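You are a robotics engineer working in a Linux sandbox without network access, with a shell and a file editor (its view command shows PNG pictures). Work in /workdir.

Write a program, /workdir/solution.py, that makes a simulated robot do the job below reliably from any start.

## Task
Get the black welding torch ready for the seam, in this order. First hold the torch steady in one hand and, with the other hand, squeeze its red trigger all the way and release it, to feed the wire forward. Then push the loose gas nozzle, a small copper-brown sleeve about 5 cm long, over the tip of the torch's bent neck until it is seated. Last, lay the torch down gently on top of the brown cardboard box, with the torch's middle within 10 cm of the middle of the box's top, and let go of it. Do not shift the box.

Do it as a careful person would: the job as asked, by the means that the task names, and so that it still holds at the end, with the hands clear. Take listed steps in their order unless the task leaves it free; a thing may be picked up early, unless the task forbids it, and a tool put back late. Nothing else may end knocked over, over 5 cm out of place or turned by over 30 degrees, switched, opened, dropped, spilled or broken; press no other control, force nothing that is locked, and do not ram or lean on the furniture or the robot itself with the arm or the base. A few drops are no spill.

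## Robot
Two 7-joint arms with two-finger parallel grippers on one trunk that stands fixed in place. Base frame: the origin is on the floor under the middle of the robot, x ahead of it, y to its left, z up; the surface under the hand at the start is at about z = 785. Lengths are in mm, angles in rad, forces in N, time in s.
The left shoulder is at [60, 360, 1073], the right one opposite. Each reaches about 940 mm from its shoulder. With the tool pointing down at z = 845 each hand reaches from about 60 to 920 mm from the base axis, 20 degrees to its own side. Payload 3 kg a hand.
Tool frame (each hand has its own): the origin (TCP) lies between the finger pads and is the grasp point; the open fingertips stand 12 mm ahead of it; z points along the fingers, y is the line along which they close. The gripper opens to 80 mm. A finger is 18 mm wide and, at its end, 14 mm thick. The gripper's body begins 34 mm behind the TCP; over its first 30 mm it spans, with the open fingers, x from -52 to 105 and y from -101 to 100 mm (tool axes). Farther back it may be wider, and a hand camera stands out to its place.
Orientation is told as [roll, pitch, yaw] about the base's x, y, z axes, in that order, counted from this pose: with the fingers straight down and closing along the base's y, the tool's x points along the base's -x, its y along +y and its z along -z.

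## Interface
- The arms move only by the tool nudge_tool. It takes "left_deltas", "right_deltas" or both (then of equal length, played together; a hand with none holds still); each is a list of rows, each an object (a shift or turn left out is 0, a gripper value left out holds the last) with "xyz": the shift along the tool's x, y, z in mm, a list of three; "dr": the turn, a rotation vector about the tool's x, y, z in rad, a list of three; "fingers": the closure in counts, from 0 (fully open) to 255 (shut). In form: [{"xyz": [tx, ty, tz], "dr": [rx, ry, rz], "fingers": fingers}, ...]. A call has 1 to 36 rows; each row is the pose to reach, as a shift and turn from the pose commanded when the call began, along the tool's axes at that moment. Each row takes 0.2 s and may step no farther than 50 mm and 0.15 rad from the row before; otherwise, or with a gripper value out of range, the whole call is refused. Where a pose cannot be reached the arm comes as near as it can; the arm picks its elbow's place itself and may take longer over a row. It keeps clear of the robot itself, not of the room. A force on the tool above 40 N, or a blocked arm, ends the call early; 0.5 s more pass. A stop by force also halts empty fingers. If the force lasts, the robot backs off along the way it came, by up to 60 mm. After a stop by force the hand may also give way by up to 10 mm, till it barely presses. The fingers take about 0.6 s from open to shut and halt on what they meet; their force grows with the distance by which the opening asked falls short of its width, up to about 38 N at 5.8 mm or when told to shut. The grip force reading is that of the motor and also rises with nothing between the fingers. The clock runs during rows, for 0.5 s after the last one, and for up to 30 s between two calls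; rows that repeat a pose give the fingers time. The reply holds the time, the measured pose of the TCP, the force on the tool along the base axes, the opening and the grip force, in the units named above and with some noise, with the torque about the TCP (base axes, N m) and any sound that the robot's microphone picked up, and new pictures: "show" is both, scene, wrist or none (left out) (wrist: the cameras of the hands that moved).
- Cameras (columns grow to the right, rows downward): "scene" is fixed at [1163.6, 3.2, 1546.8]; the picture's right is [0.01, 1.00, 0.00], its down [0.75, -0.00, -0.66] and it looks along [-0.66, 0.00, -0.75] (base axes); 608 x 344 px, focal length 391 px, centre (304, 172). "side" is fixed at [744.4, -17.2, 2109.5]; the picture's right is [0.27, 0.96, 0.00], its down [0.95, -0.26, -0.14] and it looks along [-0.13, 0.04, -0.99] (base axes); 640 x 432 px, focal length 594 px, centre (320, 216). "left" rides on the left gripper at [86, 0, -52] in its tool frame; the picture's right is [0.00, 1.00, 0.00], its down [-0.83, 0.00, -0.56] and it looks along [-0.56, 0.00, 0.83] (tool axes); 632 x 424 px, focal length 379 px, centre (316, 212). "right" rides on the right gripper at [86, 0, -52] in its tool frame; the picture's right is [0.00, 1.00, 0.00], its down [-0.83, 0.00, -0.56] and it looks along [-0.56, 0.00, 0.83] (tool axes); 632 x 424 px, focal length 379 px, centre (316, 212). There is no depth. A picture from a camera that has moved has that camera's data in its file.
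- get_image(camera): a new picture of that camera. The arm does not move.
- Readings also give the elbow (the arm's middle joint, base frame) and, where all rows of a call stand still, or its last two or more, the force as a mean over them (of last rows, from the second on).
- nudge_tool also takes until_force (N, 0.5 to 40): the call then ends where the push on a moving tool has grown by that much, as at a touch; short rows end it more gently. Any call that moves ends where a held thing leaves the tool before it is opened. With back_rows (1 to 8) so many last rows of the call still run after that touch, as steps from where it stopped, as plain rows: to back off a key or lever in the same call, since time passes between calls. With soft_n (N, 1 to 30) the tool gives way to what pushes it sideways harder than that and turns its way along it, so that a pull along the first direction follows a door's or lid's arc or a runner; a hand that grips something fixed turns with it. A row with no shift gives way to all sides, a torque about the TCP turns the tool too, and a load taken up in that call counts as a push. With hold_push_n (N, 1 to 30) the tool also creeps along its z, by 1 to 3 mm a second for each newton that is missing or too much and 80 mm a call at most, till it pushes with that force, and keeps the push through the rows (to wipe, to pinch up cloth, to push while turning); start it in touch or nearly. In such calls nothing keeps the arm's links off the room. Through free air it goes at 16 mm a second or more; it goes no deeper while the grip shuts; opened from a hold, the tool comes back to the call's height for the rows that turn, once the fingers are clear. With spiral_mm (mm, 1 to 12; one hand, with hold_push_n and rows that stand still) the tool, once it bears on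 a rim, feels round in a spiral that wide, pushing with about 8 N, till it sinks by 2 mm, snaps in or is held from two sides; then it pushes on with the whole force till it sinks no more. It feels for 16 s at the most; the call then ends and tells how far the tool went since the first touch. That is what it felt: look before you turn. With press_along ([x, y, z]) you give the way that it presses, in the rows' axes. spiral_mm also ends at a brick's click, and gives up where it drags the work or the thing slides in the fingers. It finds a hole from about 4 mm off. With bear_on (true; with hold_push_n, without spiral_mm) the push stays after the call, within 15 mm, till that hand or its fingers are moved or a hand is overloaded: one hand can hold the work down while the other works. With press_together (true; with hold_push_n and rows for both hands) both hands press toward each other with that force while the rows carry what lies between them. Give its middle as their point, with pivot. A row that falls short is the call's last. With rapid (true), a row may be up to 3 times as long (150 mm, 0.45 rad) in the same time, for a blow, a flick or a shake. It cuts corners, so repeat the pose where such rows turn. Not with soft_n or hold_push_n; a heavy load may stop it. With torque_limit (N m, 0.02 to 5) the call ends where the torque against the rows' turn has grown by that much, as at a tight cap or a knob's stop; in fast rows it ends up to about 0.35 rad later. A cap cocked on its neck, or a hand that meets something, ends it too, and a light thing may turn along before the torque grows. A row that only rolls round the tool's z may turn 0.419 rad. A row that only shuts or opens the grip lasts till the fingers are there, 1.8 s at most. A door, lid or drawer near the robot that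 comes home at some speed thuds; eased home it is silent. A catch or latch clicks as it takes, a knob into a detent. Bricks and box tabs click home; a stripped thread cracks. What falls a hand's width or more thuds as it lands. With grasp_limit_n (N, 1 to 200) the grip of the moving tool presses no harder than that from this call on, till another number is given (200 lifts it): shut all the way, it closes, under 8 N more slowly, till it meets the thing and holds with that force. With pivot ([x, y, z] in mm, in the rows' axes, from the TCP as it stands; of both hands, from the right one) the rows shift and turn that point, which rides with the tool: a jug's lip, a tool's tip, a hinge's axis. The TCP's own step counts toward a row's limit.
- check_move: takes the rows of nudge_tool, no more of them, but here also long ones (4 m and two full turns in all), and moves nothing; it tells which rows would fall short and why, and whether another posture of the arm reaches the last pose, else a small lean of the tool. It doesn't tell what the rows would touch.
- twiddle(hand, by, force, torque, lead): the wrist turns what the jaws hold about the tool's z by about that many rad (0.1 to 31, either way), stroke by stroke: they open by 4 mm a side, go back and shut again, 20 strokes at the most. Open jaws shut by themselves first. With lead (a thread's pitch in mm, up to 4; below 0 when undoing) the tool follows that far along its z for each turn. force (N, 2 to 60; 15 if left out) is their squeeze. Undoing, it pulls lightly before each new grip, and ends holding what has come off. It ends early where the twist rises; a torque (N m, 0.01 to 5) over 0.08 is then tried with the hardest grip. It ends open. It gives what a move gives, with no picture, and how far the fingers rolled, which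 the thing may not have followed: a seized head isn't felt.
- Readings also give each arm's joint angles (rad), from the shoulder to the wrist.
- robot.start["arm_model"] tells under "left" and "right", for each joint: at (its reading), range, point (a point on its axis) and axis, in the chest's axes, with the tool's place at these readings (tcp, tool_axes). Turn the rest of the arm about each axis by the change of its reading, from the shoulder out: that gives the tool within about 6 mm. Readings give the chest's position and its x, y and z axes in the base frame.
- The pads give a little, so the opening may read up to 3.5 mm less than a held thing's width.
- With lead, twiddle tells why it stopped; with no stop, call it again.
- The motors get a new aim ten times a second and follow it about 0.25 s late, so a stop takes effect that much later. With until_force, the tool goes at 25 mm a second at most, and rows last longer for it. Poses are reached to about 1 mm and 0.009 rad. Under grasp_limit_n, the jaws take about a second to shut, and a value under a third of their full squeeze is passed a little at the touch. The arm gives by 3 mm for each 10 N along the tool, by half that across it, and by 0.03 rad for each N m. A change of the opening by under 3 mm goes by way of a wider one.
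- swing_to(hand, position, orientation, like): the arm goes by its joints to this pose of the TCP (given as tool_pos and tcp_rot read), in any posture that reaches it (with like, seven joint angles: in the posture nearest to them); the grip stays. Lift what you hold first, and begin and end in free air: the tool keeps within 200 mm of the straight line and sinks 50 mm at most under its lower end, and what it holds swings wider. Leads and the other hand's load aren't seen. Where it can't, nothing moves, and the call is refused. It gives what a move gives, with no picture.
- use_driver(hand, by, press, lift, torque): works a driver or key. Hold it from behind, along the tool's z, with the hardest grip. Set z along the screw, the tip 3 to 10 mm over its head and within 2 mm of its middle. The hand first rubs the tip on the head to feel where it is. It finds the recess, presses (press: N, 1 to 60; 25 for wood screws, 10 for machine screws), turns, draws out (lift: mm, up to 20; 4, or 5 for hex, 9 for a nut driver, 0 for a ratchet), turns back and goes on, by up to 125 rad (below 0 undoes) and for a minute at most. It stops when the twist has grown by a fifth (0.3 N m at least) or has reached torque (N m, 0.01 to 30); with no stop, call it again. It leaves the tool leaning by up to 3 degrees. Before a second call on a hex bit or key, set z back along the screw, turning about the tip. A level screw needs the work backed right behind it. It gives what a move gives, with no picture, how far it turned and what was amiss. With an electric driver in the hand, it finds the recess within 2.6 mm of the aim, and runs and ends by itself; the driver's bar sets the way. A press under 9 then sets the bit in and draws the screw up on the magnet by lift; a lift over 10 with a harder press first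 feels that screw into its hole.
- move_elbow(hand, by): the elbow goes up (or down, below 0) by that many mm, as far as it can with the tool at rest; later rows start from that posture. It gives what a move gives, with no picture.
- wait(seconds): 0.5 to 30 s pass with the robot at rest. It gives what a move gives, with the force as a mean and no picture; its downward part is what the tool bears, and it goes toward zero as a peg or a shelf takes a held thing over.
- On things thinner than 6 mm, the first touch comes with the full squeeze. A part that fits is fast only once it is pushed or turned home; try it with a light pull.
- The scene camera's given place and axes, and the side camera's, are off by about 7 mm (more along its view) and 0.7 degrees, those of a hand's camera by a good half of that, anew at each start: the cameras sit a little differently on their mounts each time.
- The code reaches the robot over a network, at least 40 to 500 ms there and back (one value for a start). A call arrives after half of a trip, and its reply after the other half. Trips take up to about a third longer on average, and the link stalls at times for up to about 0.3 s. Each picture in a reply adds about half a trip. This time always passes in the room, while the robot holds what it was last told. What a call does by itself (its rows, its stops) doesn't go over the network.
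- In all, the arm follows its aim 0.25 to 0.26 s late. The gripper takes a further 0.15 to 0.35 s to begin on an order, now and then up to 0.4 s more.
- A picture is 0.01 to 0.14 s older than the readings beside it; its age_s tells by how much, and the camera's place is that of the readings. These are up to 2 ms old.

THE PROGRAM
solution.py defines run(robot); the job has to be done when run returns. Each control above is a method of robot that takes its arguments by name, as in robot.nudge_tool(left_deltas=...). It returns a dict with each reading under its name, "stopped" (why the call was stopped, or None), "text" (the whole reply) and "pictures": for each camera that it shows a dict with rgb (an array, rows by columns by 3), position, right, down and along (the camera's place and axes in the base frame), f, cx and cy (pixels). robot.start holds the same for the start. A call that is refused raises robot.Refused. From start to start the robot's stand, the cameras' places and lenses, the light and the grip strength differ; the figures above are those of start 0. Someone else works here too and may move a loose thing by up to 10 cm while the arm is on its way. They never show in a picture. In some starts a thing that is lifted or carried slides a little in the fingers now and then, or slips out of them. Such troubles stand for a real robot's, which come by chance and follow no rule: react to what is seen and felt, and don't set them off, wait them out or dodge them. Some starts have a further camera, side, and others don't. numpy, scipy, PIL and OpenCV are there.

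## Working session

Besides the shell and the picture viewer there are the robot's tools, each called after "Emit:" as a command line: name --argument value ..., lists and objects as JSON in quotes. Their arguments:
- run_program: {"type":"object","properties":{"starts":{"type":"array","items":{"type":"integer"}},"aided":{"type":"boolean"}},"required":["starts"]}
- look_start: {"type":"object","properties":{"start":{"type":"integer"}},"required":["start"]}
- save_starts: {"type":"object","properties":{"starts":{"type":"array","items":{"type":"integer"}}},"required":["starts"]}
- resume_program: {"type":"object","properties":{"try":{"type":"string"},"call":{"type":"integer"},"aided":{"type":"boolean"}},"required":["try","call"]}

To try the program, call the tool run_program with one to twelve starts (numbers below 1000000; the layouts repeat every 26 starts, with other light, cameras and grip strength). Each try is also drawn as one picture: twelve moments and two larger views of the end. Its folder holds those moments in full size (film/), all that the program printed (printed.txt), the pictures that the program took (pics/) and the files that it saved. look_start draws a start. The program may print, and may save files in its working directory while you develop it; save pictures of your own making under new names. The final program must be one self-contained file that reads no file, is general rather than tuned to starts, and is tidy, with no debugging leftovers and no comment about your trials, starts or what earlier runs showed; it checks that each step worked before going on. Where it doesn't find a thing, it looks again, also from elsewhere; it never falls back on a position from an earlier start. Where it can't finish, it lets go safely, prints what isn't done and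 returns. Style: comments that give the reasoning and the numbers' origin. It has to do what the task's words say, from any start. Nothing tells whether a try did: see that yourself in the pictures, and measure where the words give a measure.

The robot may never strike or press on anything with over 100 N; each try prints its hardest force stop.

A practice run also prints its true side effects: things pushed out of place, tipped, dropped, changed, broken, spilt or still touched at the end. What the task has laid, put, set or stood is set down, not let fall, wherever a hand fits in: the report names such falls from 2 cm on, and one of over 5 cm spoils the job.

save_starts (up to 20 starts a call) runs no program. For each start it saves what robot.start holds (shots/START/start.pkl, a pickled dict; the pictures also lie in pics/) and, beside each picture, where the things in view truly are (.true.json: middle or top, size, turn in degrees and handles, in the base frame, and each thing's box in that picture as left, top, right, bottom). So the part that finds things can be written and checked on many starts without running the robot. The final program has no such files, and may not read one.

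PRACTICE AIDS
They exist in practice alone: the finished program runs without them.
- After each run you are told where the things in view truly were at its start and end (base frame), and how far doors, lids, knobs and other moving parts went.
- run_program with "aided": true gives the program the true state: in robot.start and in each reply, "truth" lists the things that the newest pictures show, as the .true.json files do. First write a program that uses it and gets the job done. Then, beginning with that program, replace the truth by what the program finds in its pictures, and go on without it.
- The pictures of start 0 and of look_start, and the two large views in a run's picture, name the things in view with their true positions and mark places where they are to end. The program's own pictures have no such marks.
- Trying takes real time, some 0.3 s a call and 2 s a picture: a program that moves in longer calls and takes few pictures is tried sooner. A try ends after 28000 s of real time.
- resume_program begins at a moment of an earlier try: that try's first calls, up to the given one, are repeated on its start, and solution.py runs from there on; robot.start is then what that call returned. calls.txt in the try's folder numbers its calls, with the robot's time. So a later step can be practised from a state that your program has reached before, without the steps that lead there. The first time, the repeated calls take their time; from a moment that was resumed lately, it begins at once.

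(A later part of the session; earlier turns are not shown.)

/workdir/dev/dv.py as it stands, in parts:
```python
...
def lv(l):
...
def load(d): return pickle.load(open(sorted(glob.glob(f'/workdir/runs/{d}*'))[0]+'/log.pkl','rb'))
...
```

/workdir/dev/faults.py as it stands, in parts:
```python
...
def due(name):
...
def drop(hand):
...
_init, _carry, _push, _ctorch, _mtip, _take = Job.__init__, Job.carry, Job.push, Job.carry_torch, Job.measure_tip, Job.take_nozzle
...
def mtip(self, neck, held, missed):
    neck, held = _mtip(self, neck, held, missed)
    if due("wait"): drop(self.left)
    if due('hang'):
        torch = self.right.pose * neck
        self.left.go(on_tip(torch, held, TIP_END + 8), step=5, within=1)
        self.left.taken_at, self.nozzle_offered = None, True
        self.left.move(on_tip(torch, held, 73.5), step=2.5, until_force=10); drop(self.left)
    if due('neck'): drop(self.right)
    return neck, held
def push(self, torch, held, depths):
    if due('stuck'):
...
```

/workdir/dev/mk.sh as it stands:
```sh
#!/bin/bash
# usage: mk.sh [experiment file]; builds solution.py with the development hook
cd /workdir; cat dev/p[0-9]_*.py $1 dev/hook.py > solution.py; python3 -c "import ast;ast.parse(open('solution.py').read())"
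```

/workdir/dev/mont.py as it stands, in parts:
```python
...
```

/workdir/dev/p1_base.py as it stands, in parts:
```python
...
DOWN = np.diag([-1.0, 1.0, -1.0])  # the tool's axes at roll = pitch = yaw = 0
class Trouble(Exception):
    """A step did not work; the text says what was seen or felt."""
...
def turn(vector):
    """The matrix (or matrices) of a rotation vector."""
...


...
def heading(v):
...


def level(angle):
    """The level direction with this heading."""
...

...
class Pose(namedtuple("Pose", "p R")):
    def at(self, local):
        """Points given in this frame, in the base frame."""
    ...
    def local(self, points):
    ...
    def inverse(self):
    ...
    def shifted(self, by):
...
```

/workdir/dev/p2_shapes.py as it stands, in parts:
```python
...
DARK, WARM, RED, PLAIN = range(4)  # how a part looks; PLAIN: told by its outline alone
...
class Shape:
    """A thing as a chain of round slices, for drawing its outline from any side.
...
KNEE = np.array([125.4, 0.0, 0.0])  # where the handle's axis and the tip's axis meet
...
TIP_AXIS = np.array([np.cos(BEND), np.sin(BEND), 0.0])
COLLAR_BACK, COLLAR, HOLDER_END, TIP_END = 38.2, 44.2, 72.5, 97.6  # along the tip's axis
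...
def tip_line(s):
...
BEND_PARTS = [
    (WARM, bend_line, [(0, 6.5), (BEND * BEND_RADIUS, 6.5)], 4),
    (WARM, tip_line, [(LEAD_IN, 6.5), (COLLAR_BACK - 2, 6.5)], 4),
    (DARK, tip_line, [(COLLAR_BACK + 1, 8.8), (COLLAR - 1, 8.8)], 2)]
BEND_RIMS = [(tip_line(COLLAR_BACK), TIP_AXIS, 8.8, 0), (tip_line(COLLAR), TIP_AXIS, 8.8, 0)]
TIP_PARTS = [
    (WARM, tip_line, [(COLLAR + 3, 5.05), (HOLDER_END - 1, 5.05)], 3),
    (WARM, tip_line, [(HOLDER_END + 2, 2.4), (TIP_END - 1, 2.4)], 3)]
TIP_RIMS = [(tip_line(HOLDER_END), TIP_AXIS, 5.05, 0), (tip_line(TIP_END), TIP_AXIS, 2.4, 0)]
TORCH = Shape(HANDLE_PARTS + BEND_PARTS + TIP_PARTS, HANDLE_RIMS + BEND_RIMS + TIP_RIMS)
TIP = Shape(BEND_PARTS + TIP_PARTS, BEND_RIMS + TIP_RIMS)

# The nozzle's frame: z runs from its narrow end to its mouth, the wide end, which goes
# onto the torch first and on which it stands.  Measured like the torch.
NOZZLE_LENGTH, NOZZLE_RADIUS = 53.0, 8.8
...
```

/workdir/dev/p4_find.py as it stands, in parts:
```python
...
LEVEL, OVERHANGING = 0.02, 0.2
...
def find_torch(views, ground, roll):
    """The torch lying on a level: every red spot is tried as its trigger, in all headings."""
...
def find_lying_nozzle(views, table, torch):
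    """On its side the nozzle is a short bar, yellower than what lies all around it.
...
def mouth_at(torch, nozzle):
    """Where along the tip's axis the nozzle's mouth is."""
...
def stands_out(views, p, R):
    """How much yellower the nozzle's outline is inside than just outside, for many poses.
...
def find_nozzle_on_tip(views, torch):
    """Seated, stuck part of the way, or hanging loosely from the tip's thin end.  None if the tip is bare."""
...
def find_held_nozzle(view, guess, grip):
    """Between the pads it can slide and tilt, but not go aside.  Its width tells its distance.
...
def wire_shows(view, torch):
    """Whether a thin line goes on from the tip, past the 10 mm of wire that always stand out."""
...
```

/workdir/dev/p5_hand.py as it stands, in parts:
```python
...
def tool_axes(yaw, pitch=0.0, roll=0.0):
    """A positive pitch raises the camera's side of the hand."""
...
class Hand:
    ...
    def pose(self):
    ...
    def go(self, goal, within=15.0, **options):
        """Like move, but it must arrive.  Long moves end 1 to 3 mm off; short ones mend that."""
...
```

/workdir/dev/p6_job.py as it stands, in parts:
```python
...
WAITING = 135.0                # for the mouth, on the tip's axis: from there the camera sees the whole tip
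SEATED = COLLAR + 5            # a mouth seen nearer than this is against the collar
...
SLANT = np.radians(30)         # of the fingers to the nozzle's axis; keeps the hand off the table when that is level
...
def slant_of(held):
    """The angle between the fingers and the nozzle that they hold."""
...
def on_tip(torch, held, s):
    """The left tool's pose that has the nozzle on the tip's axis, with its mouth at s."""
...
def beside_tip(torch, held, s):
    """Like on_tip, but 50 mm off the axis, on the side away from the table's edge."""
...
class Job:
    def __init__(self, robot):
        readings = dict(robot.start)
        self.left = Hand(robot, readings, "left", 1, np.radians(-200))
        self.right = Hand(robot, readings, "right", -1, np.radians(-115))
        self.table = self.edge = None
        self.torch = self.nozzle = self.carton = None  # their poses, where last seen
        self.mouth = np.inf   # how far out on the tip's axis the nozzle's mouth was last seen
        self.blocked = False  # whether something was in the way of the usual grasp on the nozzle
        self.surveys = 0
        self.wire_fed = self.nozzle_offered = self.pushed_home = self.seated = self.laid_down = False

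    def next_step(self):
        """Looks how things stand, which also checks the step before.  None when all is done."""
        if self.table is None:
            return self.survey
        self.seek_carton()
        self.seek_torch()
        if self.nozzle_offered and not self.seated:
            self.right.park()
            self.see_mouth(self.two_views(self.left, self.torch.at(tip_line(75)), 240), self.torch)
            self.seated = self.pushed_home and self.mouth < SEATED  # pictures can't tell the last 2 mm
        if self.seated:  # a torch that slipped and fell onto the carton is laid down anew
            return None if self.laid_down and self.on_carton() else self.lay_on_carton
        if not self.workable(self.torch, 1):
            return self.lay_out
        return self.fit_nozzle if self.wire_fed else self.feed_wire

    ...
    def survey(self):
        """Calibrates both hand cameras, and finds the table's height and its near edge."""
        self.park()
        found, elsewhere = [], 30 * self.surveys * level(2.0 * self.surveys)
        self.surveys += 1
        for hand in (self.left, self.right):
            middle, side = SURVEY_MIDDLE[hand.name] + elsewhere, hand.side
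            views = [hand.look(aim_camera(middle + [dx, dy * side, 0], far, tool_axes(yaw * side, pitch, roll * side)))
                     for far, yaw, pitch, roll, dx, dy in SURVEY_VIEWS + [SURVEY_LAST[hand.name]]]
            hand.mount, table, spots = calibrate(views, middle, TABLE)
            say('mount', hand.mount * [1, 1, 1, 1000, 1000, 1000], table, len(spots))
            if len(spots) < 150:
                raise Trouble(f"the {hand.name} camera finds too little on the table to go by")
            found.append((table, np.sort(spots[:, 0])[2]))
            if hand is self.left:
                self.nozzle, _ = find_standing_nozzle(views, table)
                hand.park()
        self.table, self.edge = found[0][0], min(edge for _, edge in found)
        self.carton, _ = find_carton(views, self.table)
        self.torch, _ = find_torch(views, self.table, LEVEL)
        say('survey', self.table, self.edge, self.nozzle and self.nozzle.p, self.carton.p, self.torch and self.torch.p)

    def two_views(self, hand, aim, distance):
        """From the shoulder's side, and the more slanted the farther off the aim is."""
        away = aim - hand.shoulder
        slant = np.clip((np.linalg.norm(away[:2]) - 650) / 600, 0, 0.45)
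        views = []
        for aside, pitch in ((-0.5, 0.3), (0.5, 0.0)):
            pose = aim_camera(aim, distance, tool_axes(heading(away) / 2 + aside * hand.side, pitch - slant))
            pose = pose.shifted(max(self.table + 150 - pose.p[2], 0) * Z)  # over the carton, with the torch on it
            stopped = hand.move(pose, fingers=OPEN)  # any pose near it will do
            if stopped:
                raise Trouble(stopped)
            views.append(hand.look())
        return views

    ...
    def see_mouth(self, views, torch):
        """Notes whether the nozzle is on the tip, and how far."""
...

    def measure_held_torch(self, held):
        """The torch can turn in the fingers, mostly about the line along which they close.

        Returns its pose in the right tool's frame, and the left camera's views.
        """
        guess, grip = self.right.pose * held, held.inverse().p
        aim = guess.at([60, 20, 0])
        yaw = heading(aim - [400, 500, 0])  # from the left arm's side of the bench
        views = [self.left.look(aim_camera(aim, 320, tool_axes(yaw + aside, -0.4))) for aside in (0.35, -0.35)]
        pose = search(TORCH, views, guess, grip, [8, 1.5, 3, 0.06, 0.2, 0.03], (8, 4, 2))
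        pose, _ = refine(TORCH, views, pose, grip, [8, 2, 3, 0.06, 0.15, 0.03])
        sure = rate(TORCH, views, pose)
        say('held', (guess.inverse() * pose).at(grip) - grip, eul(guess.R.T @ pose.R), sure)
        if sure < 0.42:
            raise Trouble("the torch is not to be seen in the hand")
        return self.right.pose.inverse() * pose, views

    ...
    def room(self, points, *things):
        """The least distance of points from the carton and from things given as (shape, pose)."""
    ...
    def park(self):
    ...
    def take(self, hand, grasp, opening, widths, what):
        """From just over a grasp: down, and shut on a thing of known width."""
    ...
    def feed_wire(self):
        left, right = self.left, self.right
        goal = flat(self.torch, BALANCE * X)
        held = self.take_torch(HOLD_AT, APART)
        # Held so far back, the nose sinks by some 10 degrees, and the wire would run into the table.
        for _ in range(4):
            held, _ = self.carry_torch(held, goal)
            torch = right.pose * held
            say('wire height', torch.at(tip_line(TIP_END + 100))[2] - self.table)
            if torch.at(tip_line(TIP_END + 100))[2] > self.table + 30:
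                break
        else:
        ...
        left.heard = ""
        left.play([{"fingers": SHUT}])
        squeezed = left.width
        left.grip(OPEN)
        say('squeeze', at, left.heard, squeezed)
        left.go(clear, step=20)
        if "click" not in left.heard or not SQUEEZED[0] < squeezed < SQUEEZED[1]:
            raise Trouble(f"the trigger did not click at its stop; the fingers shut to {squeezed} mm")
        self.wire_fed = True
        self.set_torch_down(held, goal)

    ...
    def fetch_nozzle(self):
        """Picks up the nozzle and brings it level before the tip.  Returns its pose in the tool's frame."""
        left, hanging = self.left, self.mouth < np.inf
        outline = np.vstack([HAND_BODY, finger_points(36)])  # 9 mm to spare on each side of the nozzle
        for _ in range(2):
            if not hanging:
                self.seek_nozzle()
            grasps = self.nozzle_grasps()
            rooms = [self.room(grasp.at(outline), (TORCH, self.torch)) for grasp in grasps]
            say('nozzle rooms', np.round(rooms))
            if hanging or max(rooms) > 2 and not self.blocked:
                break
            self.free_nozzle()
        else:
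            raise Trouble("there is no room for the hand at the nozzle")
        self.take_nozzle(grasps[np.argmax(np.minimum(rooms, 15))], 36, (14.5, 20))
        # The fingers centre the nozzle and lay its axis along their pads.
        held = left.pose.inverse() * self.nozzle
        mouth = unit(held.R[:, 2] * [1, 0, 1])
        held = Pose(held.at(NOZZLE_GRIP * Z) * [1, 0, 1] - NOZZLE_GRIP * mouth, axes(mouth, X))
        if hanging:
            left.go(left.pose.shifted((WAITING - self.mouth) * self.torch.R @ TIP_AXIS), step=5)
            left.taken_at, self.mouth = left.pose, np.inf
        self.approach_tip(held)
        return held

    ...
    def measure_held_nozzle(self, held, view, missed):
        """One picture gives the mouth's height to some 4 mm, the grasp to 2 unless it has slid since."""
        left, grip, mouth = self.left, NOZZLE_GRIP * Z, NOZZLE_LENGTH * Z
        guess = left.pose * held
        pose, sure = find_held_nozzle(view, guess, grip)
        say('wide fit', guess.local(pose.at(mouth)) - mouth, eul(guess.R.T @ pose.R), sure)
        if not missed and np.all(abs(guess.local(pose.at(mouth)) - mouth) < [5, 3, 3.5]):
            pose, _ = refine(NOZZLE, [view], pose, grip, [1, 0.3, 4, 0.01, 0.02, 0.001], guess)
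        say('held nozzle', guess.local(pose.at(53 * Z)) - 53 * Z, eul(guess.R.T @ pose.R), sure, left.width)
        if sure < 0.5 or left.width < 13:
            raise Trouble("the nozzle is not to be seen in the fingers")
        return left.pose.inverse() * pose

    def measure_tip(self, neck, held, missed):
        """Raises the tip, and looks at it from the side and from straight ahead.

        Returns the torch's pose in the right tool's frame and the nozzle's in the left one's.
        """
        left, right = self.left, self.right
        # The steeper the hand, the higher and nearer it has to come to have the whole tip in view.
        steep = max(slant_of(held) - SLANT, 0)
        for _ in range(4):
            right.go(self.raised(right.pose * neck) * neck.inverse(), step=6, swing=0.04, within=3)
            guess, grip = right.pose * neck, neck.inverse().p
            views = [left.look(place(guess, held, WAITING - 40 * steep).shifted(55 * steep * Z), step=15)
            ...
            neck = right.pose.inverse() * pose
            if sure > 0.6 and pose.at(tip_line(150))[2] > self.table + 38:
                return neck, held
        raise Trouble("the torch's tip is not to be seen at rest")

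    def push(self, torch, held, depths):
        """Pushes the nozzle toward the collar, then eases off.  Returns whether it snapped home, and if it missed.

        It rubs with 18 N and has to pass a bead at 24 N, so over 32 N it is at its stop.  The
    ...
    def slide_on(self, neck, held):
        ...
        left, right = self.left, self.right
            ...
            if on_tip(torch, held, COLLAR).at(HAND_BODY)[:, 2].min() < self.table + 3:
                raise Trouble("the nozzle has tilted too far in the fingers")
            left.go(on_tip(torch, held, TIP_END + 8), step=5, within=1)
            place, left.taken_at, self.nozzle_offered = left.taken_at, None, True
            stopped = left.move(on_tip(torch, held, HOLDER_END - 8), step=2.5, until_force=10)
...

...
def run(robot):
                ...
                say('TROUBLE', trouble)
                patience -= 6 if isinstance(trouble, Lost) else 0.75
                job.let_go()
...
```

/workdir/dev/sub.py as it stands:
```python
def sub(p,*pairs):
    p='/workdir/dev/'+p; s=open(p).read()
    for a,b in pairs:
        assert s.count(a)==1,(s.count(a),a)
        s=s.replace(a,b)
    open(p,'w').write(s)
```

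```bash
cd /workdir && cat dev/p3_vision.py | head -120; cat dev/hook.py; cat dev/dv.py
```

```text
# ----------------------------------------------------------------------------- pictures

def ramp(value, low, high):
    return np.clip((value - low) / (high - low), 0, 1)


class View:
    """A picture with its camera.  mount is the correction of the camera's given pose."""

    def __init__(self, picture, mount=np.zeros(6), hidden=()):
        self.picture = picture
        u, _, vt = np.linalg.svd(np.column_stack([picture[k] for k in ("right", "down", "along")]))
        self.given = Pose(np.array(picture["position"], float), u @ vt)
        self.f = picture["f"]
        self.middle = np.array([picture["cx"], picture["cy"]]) - 0.5
        self.height, self.width = picture["rgb"].shape[:2]
        self.set_mount(mount)
        # Logarithms make contrasts independent of the exposure, and taking off the
        # picture's median removes the colour cast.
        self.log = np.log(picture["rgb"].astype(np.float32) + 8)
        self.log -= np.median(self.log[::4, ::4].reshape(-1, 3), 0)
        self.clear = np.ones((self.height, self.width), np.uint8)
        for corners in hidden:
            pixels, depth = self.project(corners)
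            if depth.min() > 5:
                cv2.fillConvexPoly(self.clear, cv2.convexHull(pixels.round().astype(np.int32)), 0)
        self.cache = {}

    def set_mount(self, mount):
        self.camera = self.given * Pose(mount[:3], turn(mount[3:6]))

    def hide(self, shape, pose):
        """Takes a known thing, and 2 mm round it, out of what the picture is taken to show."""
        for pixel, depth, radius in zip(*self.project(pose.at(shape.centre)), shape.radius):
            if depth > 30:
                cv2.circle(self.clear, pixel.round().astype(int).tolist(), int((radius + 2) * self.f / depth), 0, -1)

    def project(self, points):
        seen = self.camera.local(points)
        return self.middle + self.f * seen[..., :2] / np.maximum(seen[..., 2:], 1), seen[..., 2]

    def on_level(self, pixels, z):
        """Where the lines of sight through these pixels meet the level z."""
        rays = np.column_stack([(pixels - self.middle) / self.f, np.ones(len(pixels))]) @ self.camera.R.T
        return self.camera.p + rays * ((z - self.camera.p[2]) / rays[:, 2:])

    def shows(self, pixels, depth):
        u, v = pixels[..., 0], pixels[..., 1]
        inside = (depth > 15) & (u > 2) & (u < self.width - 3) & (v > 2) & (v < self.height - 3)
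        return inside & (self.pick(self.clear, pixels) > 0)

    def pick(self, image, pixels):
        u = np.clip(pixels[..., 0] + 0.5, 0, self.width - 1).astype(np.int32)
        v = np.clip(pixels[..., 1] + 0.5, 0, self.height - 1).astype(np.int32)
        return image[v, u]

    def channels(self, blur):
        """Brightness, red over green and green over blue."""
        red, green, blue = cv2.split(cv2.GaussianBlur(self.log, (0, 0), blur))
        return (red + green + blue) / 3, red - green, green - blue

    def tint(self):
        """High on the nozzle, highlights and all; rust and bare copper are redder."""
        _, red, yellow = self.channels(1.0)
        return np.minimum(yellow - 0.6 * red, 0.12)

    def contrast(self):
        """Three channels for finding edges; colour differences are small, so count more."""
        if "contrast" not in self.cache:
            bright, (_, red, yellow) = self.channels(0.7)[0], self.channels(1.2)
            self.cache["contrast"] = cv2.merge([bright, 2 * red, 2 * yellow])
        return self.cache["contrast"]

    def cues(self, blur=0):
        """Edge direction (as a doubled angle, 2 channels) and how DARK, WARM and RED it is."""
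        if 0 not in self.cache:
            du, dv = (cv2.Sobel(self.contrast(), cv2.CV_32F, *d, scale=1 / 8) for d in ((1, 0), (0, 1)))
            a, b = (du * du - dv * dv).sum(2), 2 * (du * dv).sum(2)
            # Steps of over about 4 % a pixel count alike; the table's stains stay below.
            strength = np.hypot(a, b) + 0.04 ** 2
            bright, red, yellow = self.channels(1.0)
            dark = ramp(-bright, 0.1, 0.4) * (1 - ramp(red, 0.1, 0.2))
            warm = ramp(red + yellow, 0.05, 0.22)
            self.cache[0] = np.dstack([a / strength, b / strength, dark, warm, ramp(red, 0.15, 0.32)])
        if blur not in self.cache:
            soft = np.dstack([cv2.GaussianBlur(c, (0, 0), blur) for c in np.moveaxis(self.cache[0], 2, 0)])
            soft[..., :2] *= np.hypot(1, blur / 1.5)  # gives a line back the height it lost
            self.cache[blur] = soft
        return self.cache[blur]


class Map:
    """A grid of square cells on a level plane; rows run along x, columns along y."""

    def __init__(self, middle, half, cell):
        self.corner, self.cell = np.asarray(middle, float)[:2] - half, cell
        self.size = int(2 * half / cell)

    def to_pixels(self, view, z):
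        """The homography from (column, row) to the view's pixels."""
        lens = np.array([[view.f, 0, view.middle[0]], [0, view.f, view.middle[1]], [0, 0, 1]])
        origin = np.append(self.corner, z) - view.camera.p
        return lens @ view.camera.R.T @ np.column_stack([self.cell * Y, self.cell * X, origin])

    def draw(self, view, image, z):
        """The image laid on the level z, and the cells that the view shows."""
        H, size = self.to_pixels(view, z), (self.size, self.size)
        flags = cv2.INTER_LINEAR | cv2.WARP_INVERSE_MAP
        rows, columns = np.ogrid[:self.size, :self.size]
        seen = cv2.warpPerspective(view.clear.astype(np.float32), H, size, flags=flags) > 0.99
        seen &= H[2, 0] * columns + H[2, 1] * rows + H[2, 2] > 0
        return cv2.warpPerspective(image, H, size, flags=flags, borderMode=cv2.BORDER_REPLICATE), seen

    def place(self, row, column):
        return self.corner + self.cell * np.stack([row, column], -1)


def peaks(score, spacing, count):
    """Rows and columns of the highest local maxima."""
    rows, columns = np.nonzero((score == maximum_filter(score, spacing)) & (score > 0))


# ======== development only ========
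import pickle as _pk, sys as _sys, time as _time
np.set_printoptions(precision=2, suppress=True, linewidth=170)
LOG = []
_out = open('trace.txt', 'w')
def say(*a):
    print('  #', *[round(x, 2) if isinstance(x, float) else x for x in a], file=_out, flush=True)
def eul(R): return np.degrees(Rotation.from_matrix(R).as_euler('xyz')).round(1)
def _where():
    f = _sys._getframe(2); names = []
    while f and f.f_code.co_name != 'run':
        if f.f_code.co_name not in ('move', 'go', 'play', '_play', '_look', 'look', '<listcomp>'): names.append(f.f_code.co_name)
        f = f.f_back
    return '<'.join(names[:2])
_play0, _look0 = Hand.play, Hand.look
NCALL = [0]
def _play(self, rows, **o):
    st = _play0(self, rows, **o); NCALL[0] += 1; r = self.readings
    print('%3d %5.1f %s %-22s n%-2d' % (NCALL[0], r['time_s'], self.name[0], _where(), len(rows)), self.pose.p.round(1), np.degrees(self.reading('tcp_rot')).round().astype(int), 'F', self.reading('force'), 'T', self.reading('ft_torque'), 'w', self.width, self.reading('grip_force'), 'pic' if 'show' in o else '', st or '',
        {k: x for k, x in r.items() if 'sound' in k and x} or '', [l for l in r['text'].split('\n') if 'sound' in l or 'heard' in l or 'spiral' in l or 'short' in l] or '', file=_out, flush=True)
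    return st
def _look(self, *a, **k):
    v = _look0(self, *a, **k)
    LOG.append(dict(tag='%d %s' % (NCALL[0], _where()), cam=self.name, pic=v.picture, mount=self.mount, last={k: x for k, x in self.readings.items() if k != 'pictures'}))
    for t in self.readings.get('truth', []):
        if t['name'] == 'torch trigger' and 'measure' in _where(): say('      truth w', t['axis'], 'pivot', t['pivot'], 'now', t['now'])
    return v
Hand.play, Hand.look = _play, _look
_run0 = run
def run(robot):
    try: _run0(robot)
    finally: _pk.dump(LOG, open('log.pkl', 'wb'))
import sys,pickle,glob,time
sys.path.insert(0,'/workdir/dev')
from mont import mont
from PIL import Image
for f in sorted(glob.glob('/workdir/dev/p[0-9]_*.py')): exec(compile(open(f).read(),f,'exec'))
np.set_printoptions(precision=3,suppress=True,linewidth=170)
def rpy2R(r): return Rotation.from_euler('xyz',r).as_matrix()@DOWN
def toolpose(l,h): return Pose(np.array(l['last'][h+'_tool_pos']),rpy2R(l['last'][h+'_tcp_rot']))
def fingers_(pose,w):
    out=[]
    for s in (1,-1):
        out.append(pose.at([[x,s*y,z] for x in(-14,14) for y in (w/2-4,w/2+19) for z in (17,-14)]+[[x,s*y,-34] for x in (-15,15) for y in (w/2,w/2+32)]))
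    return out
def mkview(l,mount=np.zeros(6)):
    h=l['cam']
    return View(l['pic'],mount,fingers_(toolpose(l,h),l['last'][h+'_gripper_width']) if h in('left','right') else ())
def overlay(view,items,scale=1,crop=None):
    im=view.picture['rgb'].copy(); im[view.clear==0]//=2
    im=cv2.resize(im,None,fx=scale,fy=scale,interpolation=cv2.INTER_CUBIC); allp=[]
    for shape,pose in items:
        _,px,n,sh=(a[0] for a in project_outline(shape,view,pose.p[None],pose.R[None]))
        for q in px[sh]: cv2.circle(im,tuple((((q+.5)*scale-.5)*16).round().astype(int).tolist()),10 if scale<2 else 14,(0,255,0),-1,cv2.LINE_AA,4)
        allp+=list(px[sh])
    if crop and allp:
        c=(np.min(allp,0)+np.max(allp,0))/2*scale
        im=cv2.getRectSubPix(im,crop,tuple(c.round()))
    return im
def save(ims,cols,scale=1): Image.fromarray(mont(ims,cols,scale)).save('/workdir/dev/v.png')

def lv(l):
    h=l['cam'];P=toolpose(l,h);w=l['last'][h+'_gripper_width']
    v=View(l['pic'],l['mount'],[P.at([[x,s*(w/2+y),z] for x in(-11,11) for y,z in((-2,14),(16,14),(-2,-34),(32,-34))]) for s in(1,-1)]);v.tool=P
    return v
def load(d): return pickle.load(open(sorted(glob.glob(f'/workdir/runs/{d}*'))[0]+'/log.pkl','rb'))
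def eul(R): return np.degrees(Rotation.from_matrix(R).as_euler('xyz')).round(1)
```

```bash
cd /workdir && cat > dev/t26.py <<'E'
exec(open('/workdir/dev/dv.py').read())
def say(*a): pass
import os
ims=[]
for name in sys.argv[1:]:
    if not os.path.exists(f'/workdir/runs/{name}/log.pkl'): continue
    L=load(name)
    if name.startswith('036'): ks=[38,45,52]
    else: ks=[i for i,l in enumerate(L) if 'two_views<next_step' in l['tag']][::2]
    for k in ks:
        vs=[lv(l) for l in L[k:k+2]]
        torch,s=find_torch([lv(l) for l in L[k-2:k]],785,LEVEL)
        n=find_nozzle_on_tip(vs,torch)
        ly,s=find_lying_nozzle(vs,785,torch)
        off=None
        if ly:
            e=torch.local(ly.at([0*Z,NOZZLE_LENGTH*Z]))-KNEE
            off=np.c_[e@TIP_AXIS,e@np.cross(Z,TIP_AXIS)].round(0).tolist()
        print(name,k,'mouth',n and round(mouth_at(torch,n),1),'score',n and round(float(stands_out(vs,n.p[None],n.R[None])[0]),3),'| lying',round(s,2),off,flush=True)
E
python3 dev/t26.py 036_start502 $(ls runs | grep -E '^(035|02[6-9])')
```

```text
036_start502 38 mouth 91.4 score 0.035 | lying 0.91 [[105.0, 21.0], [142.0, -17.0]]
036_start502 45 mouth 92.8 score 0.031 | lying 0.94 [[105.0, 21.0], [142.0, -17.0]]
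036_start502 52 mouth 91.2 score 0.03 | lying 0.94 [[105.0, 21.0], [141.0, -17.0]]
026_start2 40 mouth 89.2 score 0.066 | lying 0.88 [[142.0, -2.0], [89.0, -1.0]]
026_start2 54 mouth None score None | lying 0.41 [[131.0, 12.0], [182.0, -5.0]]
026_start2 70 mouth None score None | lying 0.43 [[-74.0, 77.0], [-38.0, 38.0]]
026_start2 86 mouth None score None | lying 0.43 [[133.0, 0.0], [185.0, 12.0]]
026_start2 102 mouth 46.7 score 0.049 | lying 0.0 None
026_start3 45 mouth 61.7 score 0.061 | lying 0.32 [[-62.0, 44.0], [-13.0, 24.0]]
026_start3 54 mouth 44.5 score 0.049 | lying 0.32 [[-51.0, -52.0], [-62.0, -104.0]]
026_start4 40 mouth 44.0 score 0.045 | lying 0.0 None
026_start6 50 mouth 44.8 score 0.045 | lying 0.0 None
026_start6 61 mouth 47.9 score 0.025 | lying 0.22 [[81.0, 123.0], [111.0, 79.0]]
027_start10 49 mouth 46.5 score 0.047 | lying 0.31 [[-86.0, 30.0], [-65.0, 79.0]]
027_start11 54 mouth 47.1 score 0.063 | lying 0.36 [[-51.0, -54.0], [-62.0, -106.0]]
027_start12 86 mouth 46.1 score 0.057 | lying 0.35 [[-43.0, -56.0], [-54.0, -108.0]]
027_start7 55 mouth 45.2 score 0.044 | lying 0.27 [[-60.0, 39.0], [-11.0, 20.0]]
027_start8 38 mouth 74.6 score 0.074 | lying 0.0 None
027_start8 48 mouth 45.5 score 0.058 | lying 0.46 [[-32.0, 10.0], [-48.0, 60.0]]
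027_start9 75 mouth 46.9 score 0.051 | lying 0.32 [[-74.0, 76.0], [-41.0, 34.0]]
028_start13 59 mouth 46.1 score 0.052 | lying 0.22 [[-92.0, 38.0], [-60.0, 80.0]]
028_start14 38 mouth 62.2 score 0.065 | lying 0.33 [[-64.0, 77.0], [-48.0, 27.0]]
028_start14 47 mouth 46.5 score 0.058 | lying 0.17 [[-62.0, 79.0], [-84.0, 31.0]]
028_start15 47 mouth 45.9 score 0.06 | lying 0.0 None
028_start16 64 mouth 46.0 score 0.051 | lying 0.26 [[-72.0, 78.0], [-43.0, 34.0]]
028_start17 42 mouth 47.0 score 0.053 | lying 0.29 [[-46.0, 55.0], [-23.0, 7.0]]
028_start17 51 mouth 46.2 score 0.046 | lying 0.22 [[-61.0, 78.0], [-94.0, 37.0]]
028_start9 89 mouth 45.5 score 0.053 | lying 0.28 [[-67.0, 79.0], [-74.0, 27.0]]
029_start17 42 mouth 45.8 score 0.054 | lying 0.39 [[-20.0, 26.0], [-66.0, 51.0]]
029_start18 38 mouth 62.1 score 0.075 | lying 0.0 None
029_start18 47 mouth 46.4 score 0.056 | lying 0.0 None
029_start19 49 mouth 46.1 score 0.04 | lying 0.43 [[-94.0, 54.0], [-49.0, 83.0]]
029_start20 38 mouth 61.1 score 0.054 | lying 0.27 [[-50.0, 63.0], [-35.0, 12.0]]
029_start20 47 mouth 45.8 score 0.043 | lying 0.31 [[-48.0, 61.0], [-35.0, 10.0]]
029_start21 47 mouth 45.9 score 0.049 | lying 0.33 [[-65.0, 50.0], [-17.0, 28.0]]
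029_start22 40 mouth 46.1 score 0.043 | lying 0.31 [[-34.0, 9.0], [-48.0, 60.0]]
035_start1 47 mouth 45.2 score 0.062 | lying 0.0 None
035_start10 51 mouth None score None | lying 0.54 [[-95.0, 54.0], [-50.0, 82.0]]
035_start10 67 mouth 45.5 score 0.049 | lying 0.41 [[-54.0, 83.0], [-94.0, 48.0]]
035_start2 40 mouth 76.0 score 0.066 | lying 0.0 None
035_start2 52 mouth 45.6 score 0.047 | lying 0.0 None
035_start3 48 mouth 45.0 score 0.042 | lying 0.35 [[-19.0, 25.0], [-65.0, 51.0]]
035_start4 38 mouth 61.1 score 0.059 | lying 0.23 [[-50.0, 59.0], [-34.0, 8.0]]
035_start4 47 mouth 45.3 score 0.051 | lying 0.22 [[-34.0, 7.0], [-47.0, 58.0]]
035_start5 58 mouth 45.6 score 0.053 | lying 0.18 [[-54.0, 27.0], [-66.0, 78.0]]
035_start6 49 mouth 45.8 score 0.043 | lying 0.31 [[-67.0, 80.0], [-47.0, 31.0]]
035_start7 40 mouth 45.6 score 0.049 | lying 0.31 [[-20.0, 28.0], [-66.0, 54.0]]
035_start8 52 mouth 46.5 score 0.058 | lying 0.0 None
035_start9 85 mouth 46.1 score 0.047 | lying 0.43 [[-37.0, 37.0], [-72.0, 77.0]]
```

```bash
cd /workdir && cat > dev/ed.py <<'E'
import sys; sys.path.insert(0,'/workdir/dev')
from sub import sub
sub('p2_shapes.py',
('''TIP = Shape(BEND_PARTS + TIP_PARTS, BEND_RIMS + TIP_RIMS)
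''','''TIP = Shape(BEND_PARTS + TIP_PARTS, BEND_RIMS + TIP_RIMS)
WIRE = Shape([(PLAIN, tip_line, [(TIP_END, 0.5), (TIP_END + 30, 0.5)], 3)], [])  # as much as is to stay out
'''))
sub('p6_job.py',
('''        self.surveys = 0
''','''        self.setbacks = 0     # after each one the hands look from slightly other places
        self.feeds = 0
'''),
('''            self.right.park()
            self.see_mouth(self.two_views(self.left, self.torch.at(tip_line(75)), 240), self.torch)
            self.seated = self.pushed_home and self.mouth < SEATED  # pictures can't tell the last 2 mm
''','''            self.check_tip()
'''),
('''        found, elsewhere = [], 30 * self.surveys * level(2.0 * self.surveys)
        self.surveys += 1
''','''        found, elsewhere = [], 30 * min(self.setbacks, 3) * level(2.0 * self.setbacks)
'''),
('''        slant = np.clip((np.linalg.norm(away[:2]) - 650) / 600, 0, 0.45)
        views = []
''','''        slant = np.clip((np.linalg.norm(away[:2]) - 650) / 600, 0, 0.45)
        yaw, views = heading(away) / 2 + 0.15 * np.sin(2.0 * self.setbacks), []
'''),
('''tool_axes(heading(away) / 2 + aside * hand.side, pitch - slant))''','''tool_axes(yaw + aside * hand.side, pitch - slant))'''),
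('''    def measure_held_torch(self, held):
''','''    def check_tip(self):
        """Whether the nozzle is seated, on the tip part of the way, or gone."""
        self.right.park()
        views = self.two_views(self.left, self.torch.at(tip_line(75)), 240)
        self.see_mouth(views, self.torch)
        self.seated = self.pushed_home and self.mouth < SEATED  # pictures can't tell the last 2 mm
        if self.mouth > HOLDER_END:  # one that lies just before the tip looks much like one that hangs from it
            lying, sure = find_lying_nozzle(views, self.table, self.torch)
            if sure > 0.75:
                ends = self.torch.local(lying.at([0 * Z, NOZZLE_LENGTH * Z])) - KNEE
                if abs(ends @ np.cross(Z, TIP_AXIS)).max() > 10:
                    self.nozzle, self.mouth = lying, np.inf

    def measure_held_torch(self, held):
'''),
('''        self.wire_fed = True
''','''        self.wire_fed, self.feeds = True, self.feeds + 1
'''),
('''self.room(grasp.at(outline), (TORCH, self.torch)) for grasp in grasps]''','''self.room(grasp.at(outline), (TORCH, self.torch), (WIRE, self.torch)) for grasp in grasps]'''),
('''        pose, sure = find_held_nozzle(view, guess, grip)
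        say('wide fit', guess.local(pose.at(mouth)) - mouth, eul(guess.R.T @ pose.R), sure)
''','''        pose = find_held_nozzle(view, guess, grip)
        if pose is None or left.width < 13:
            raise Trouble("the nozzle is not to be seen in the fingers")
        say('wide fit', guess.local(pose.at(mouth)) - mouth, eul(guess.R.T @ pose.R))
'''),
('''eul(guess.R.T @ pose.R), sure, left.width)
        if sure < 0.5 or left.width < 13:
            raise Trouble("the nozzle is not to be seen in the fingers")
''','''eul(guess.R.T @ pose.R), left.width)
'''),
('''            if sure > 0.6 and pose.at(tip_line(150))[2] > self.table + 38:
                return neck, held
''','''            if sure > 0.6 and pose.at(tip_line(150))[2] > self.table + 38:
                # The wire gives way to any touch.  Before the nozzle is on, it can be fed anew.
                if not wire_shows(views[0], pose) and self.feeds < 3:
                    self.wire_fed = False
                    raise Trouble("the wire has been pushed back")
                return neck, held
'''),
('''        left, right = self.left, self.right
        for attempt in range(3):
''','''        left, right, taken = self.left, self.right, held
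        for attempt in range(3):
'''),
('''                raise Trouble("the nozzle has tilted too far in the fingers")
            left.go(on_tip(torch, held, TIP_END + 8), step=5, within=1)
''','''                left.taken_at = left.taken_at * taken * held.inverse()  # so it is put back as it was found
                raise Trouble("the nozzle has tilted too far in the fingers")
            left.go(on_tip(torch, held, WAITING), step=8)  # from there on the wire runs inside the nozzle
            left.go(on_tip(torch, held, TIP_END + 8), step=5, within=1)
'''),
('''                patience -= 6 if''','''                job.setbacks += 1
                patience -= 6 if'''),
)
E
python3 dev/ed.py && sed -n '/def measure_tip/,/def press_home/p' dev/p6_job.py
```

```text
    def measure_tip(self, neck, held, missed):
        """Raises the tip, and looks at it from the side and from straight ahead.

        Returns the torch's pose in the right tool's frame and the nozzle's in the left one's.
        """
        left, right = self.left, self.right
        # The steeper the hand, the higher and nearer it has to come to have the whole tip in view.
        steep = max(slant_of(held) - SLANT, 0)
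        for _ in range(4):
            right.go(self.raised(right.pose * neck) * neck.inverse(), step=6, swing=0.04, within=3)
            guess, grip = right.pose * neck, neck.inverse().p
            views = [left.look(place(guess, held, WAITING - 40 * steep).shifted(55 * steep * Z), step=15)
                     for place in (beside_tip, on_tip)]
            held = self.measure_held_nozzle(held, views[-1], missed)
            pose = search(TIP, views, guess, grip, [3, 2, 2, 0.12, 0.03, 0.03], (8, 4, 2))  # it may roll in the fingers
            pose, sure = refine(TIP, views, pose, grip, [4, 3, 3, 0.15, 0.04, 0.04], guess)
            say('tip', pose.at(tip_line(70)) - guess.at(tip_line(70)), eul(guess.R.T @ pose.R), sure, pose.at(tip_line(150)))
            neck = right.pose.inverse() * pose
            if sure > 0.6 and pose.at(tip_line(150))[2] > self.table + 38:
                # The wire gives way to any touch.  Before the nozzle is on, it can be fed anew.
                if not wire_shows(views[0], pose) and self.feeds < 3:
                    self.wire_fed = False
                    raise Trouble("the wire has been pushed back")
                return neck, held
        raise Trouble("the torch's tip is not to be seen at rest")

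    def push(self, torch, held, depths):
        """Pushes the nozzle toward the collar, then eases off.  Returns whether it snapped home, and if it missed.

        It rubs with 18 N and has to pass a bead at 24 N, so over 32 N it is at its stop.  The
        two arms and grips give by 0.8 mm or more for each newton, so the hand aims beyond
        the collar: by each of the depths in turn.
        """
        left, out = self.left, torch.R @ TIP_AXIS
        left.heard, reached = "", COLLAR - mouth_at(torch, left.pose * held)
        for depth in depths:
            stopped = left.move(left.pose.shifted((reached - depth) * out), step=2.5, until_force=27)
            reached, load = depth, left.force() @ out
            say('push', depth, load, mouth_at(torch, left.pose * held), left.heard)
            self.pushed_home = "snap" in left.heard or load > 32
            if self.right.width < 10:
                raise Trouble("the torch slipped out of the fingers")
            if self.pushed_home or load < NO_LOAD:
                break
        left.move(left.pose.shifted(0.8 * load * out), step=4)
        snapped = "snap" in left.heard
        return snapped, load < NO_LOAD and not (snapped or stopped)  # after a stop the hand has given way by itself

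    def slide_on(self, neck, held):
        """Over the tip and the holder's shoulder, with a light touch, and then home."""
        left, right, taken = self.left, self.right, held
        for attempt in range(3):
            neck, held = self.measure_tip(neck, held, attempt > 0)
            torch = right.pose * neck
            if on_tip(torch, held, COLLAR).at(HAND_BODY)[:, 2].min() < self.table + 3:
                left.taken_at = left.taken_at * taken * held.inverse()  # so it is put back as it was found
                raise Trouble("the nozzle has tilted too far in the fingers")
            left.go(on_tip(torch, held, WAITING), step=8)  # from there on the wire runs inside the nozzle
            left.go(on_tip(torch, held, TIP_END + 8), step=5, within=1)
            place, left.taken_at, self.nozzle_offered = left.taken_at, None, True
            stopped = left.move(on_tip(torch, held, HOLDER_END - 8), step=2.5, until_force=10)
            say('entered', mouth_at(torch, left.pose * held), stopped)
            if left.width < 10:
                raise Trouble("the nozzle slipped out of the fingers")
            if not stopped or mouth_at(torch, left.pose * held) < HOLDER_END - 6:
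                snapped, missed = self.push(torch, held, [24])  # in one go, or the nozzle creeps in the fingers
                if not missed:
                    left.grip(closure(30))
                    return neck, snapped
            left.go(on_tip(torch, held, WAITING), step=5)
            left.taken_at = place
        raise Trouble("the nozzle does not go over the tip")

    def press_home(self, neck, slant):
```

```bash
cd /workdir && cat > dev/ed.py <<'E'
import sys; sys.path.insert(0,'/workdir/dev')
from sub import sub
sub('p6_job.py',
('''        left, right, taken = self.left, self.right, held
''','''        left, right = self.left, self.right
'''),
('''                left.taken_at = left.taken_at * taken * held.inverse()  # so it is put back as it was found
''','''                spot = np.append(left.taken_at.p[:2], self.table + NOZZLE_LENGTH)
                left.taken_at = Pose(spot, tool_axes(0.5)) * held.inverse()  # to be stood up there, and taken anew
'''),
)
sub('mkf.py',
('''M = [0]
''','''def take(self, grasp, opening, widths):
    for f, by in (('tiltlow', 0.55), ('tilthigh', -0.4), ('tiltsome', 0.2)):
        if due(f):
            _take(self, Pose(grasp.p, grasp.R @ turn(by * Y)), opening, widths)
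            self.nozzle = self.left.pose * (grasp.inverse() * self.nozzle); self.left.taken_at = grasp
            return
    _take(self, grasp, opening, widths)
Job.take_nozzle = take
M = [0]
'''),
('''    if due("wait"): drop(self.left)
''','''    if due("wait"): drop(self.left)
    if due('miss'):
        return neck, held.shifted(self.left.pose.R.T @ (-15 * Z))
    if due('poke'):
        torch = self.right.pose * neck
        self.left.go(beside_tip(torch, held, 100), step=10); self.left.go(on_tip(torch, held, 104), step=5)
        self.left.go(on_tip(torch, held, WAITING), step=5)
        neck, held = _mtip(self, neck, held, missed)
'''))
E
python3 dev/ed.py && python3 dev/mkf.py 11:carry1 12:wait 13:hang 14:stuck 15:tiltlow 16:tilthigh 17:tiltsome 18:miss 19:poke 20:carry3 21:carry2,miss 22:bycarton && dev/mk.sh dev/faults.py && python3 - <<'E'
exec(open('/workdir/dev/dv.py').read())
R=tool_axes(0.5,-SLANT)
for by in (0,0.55,-0.4): print(by, np.degrees(slant_of(Pose(np.zeros(3),R@turn(by*Y)).inverse()*Pose(np.zeros(3),DOWN))))
E
```

```text
0 29.999999999999996
0.55 -1.5126787321952824
-0.4 52.918311805232925
```

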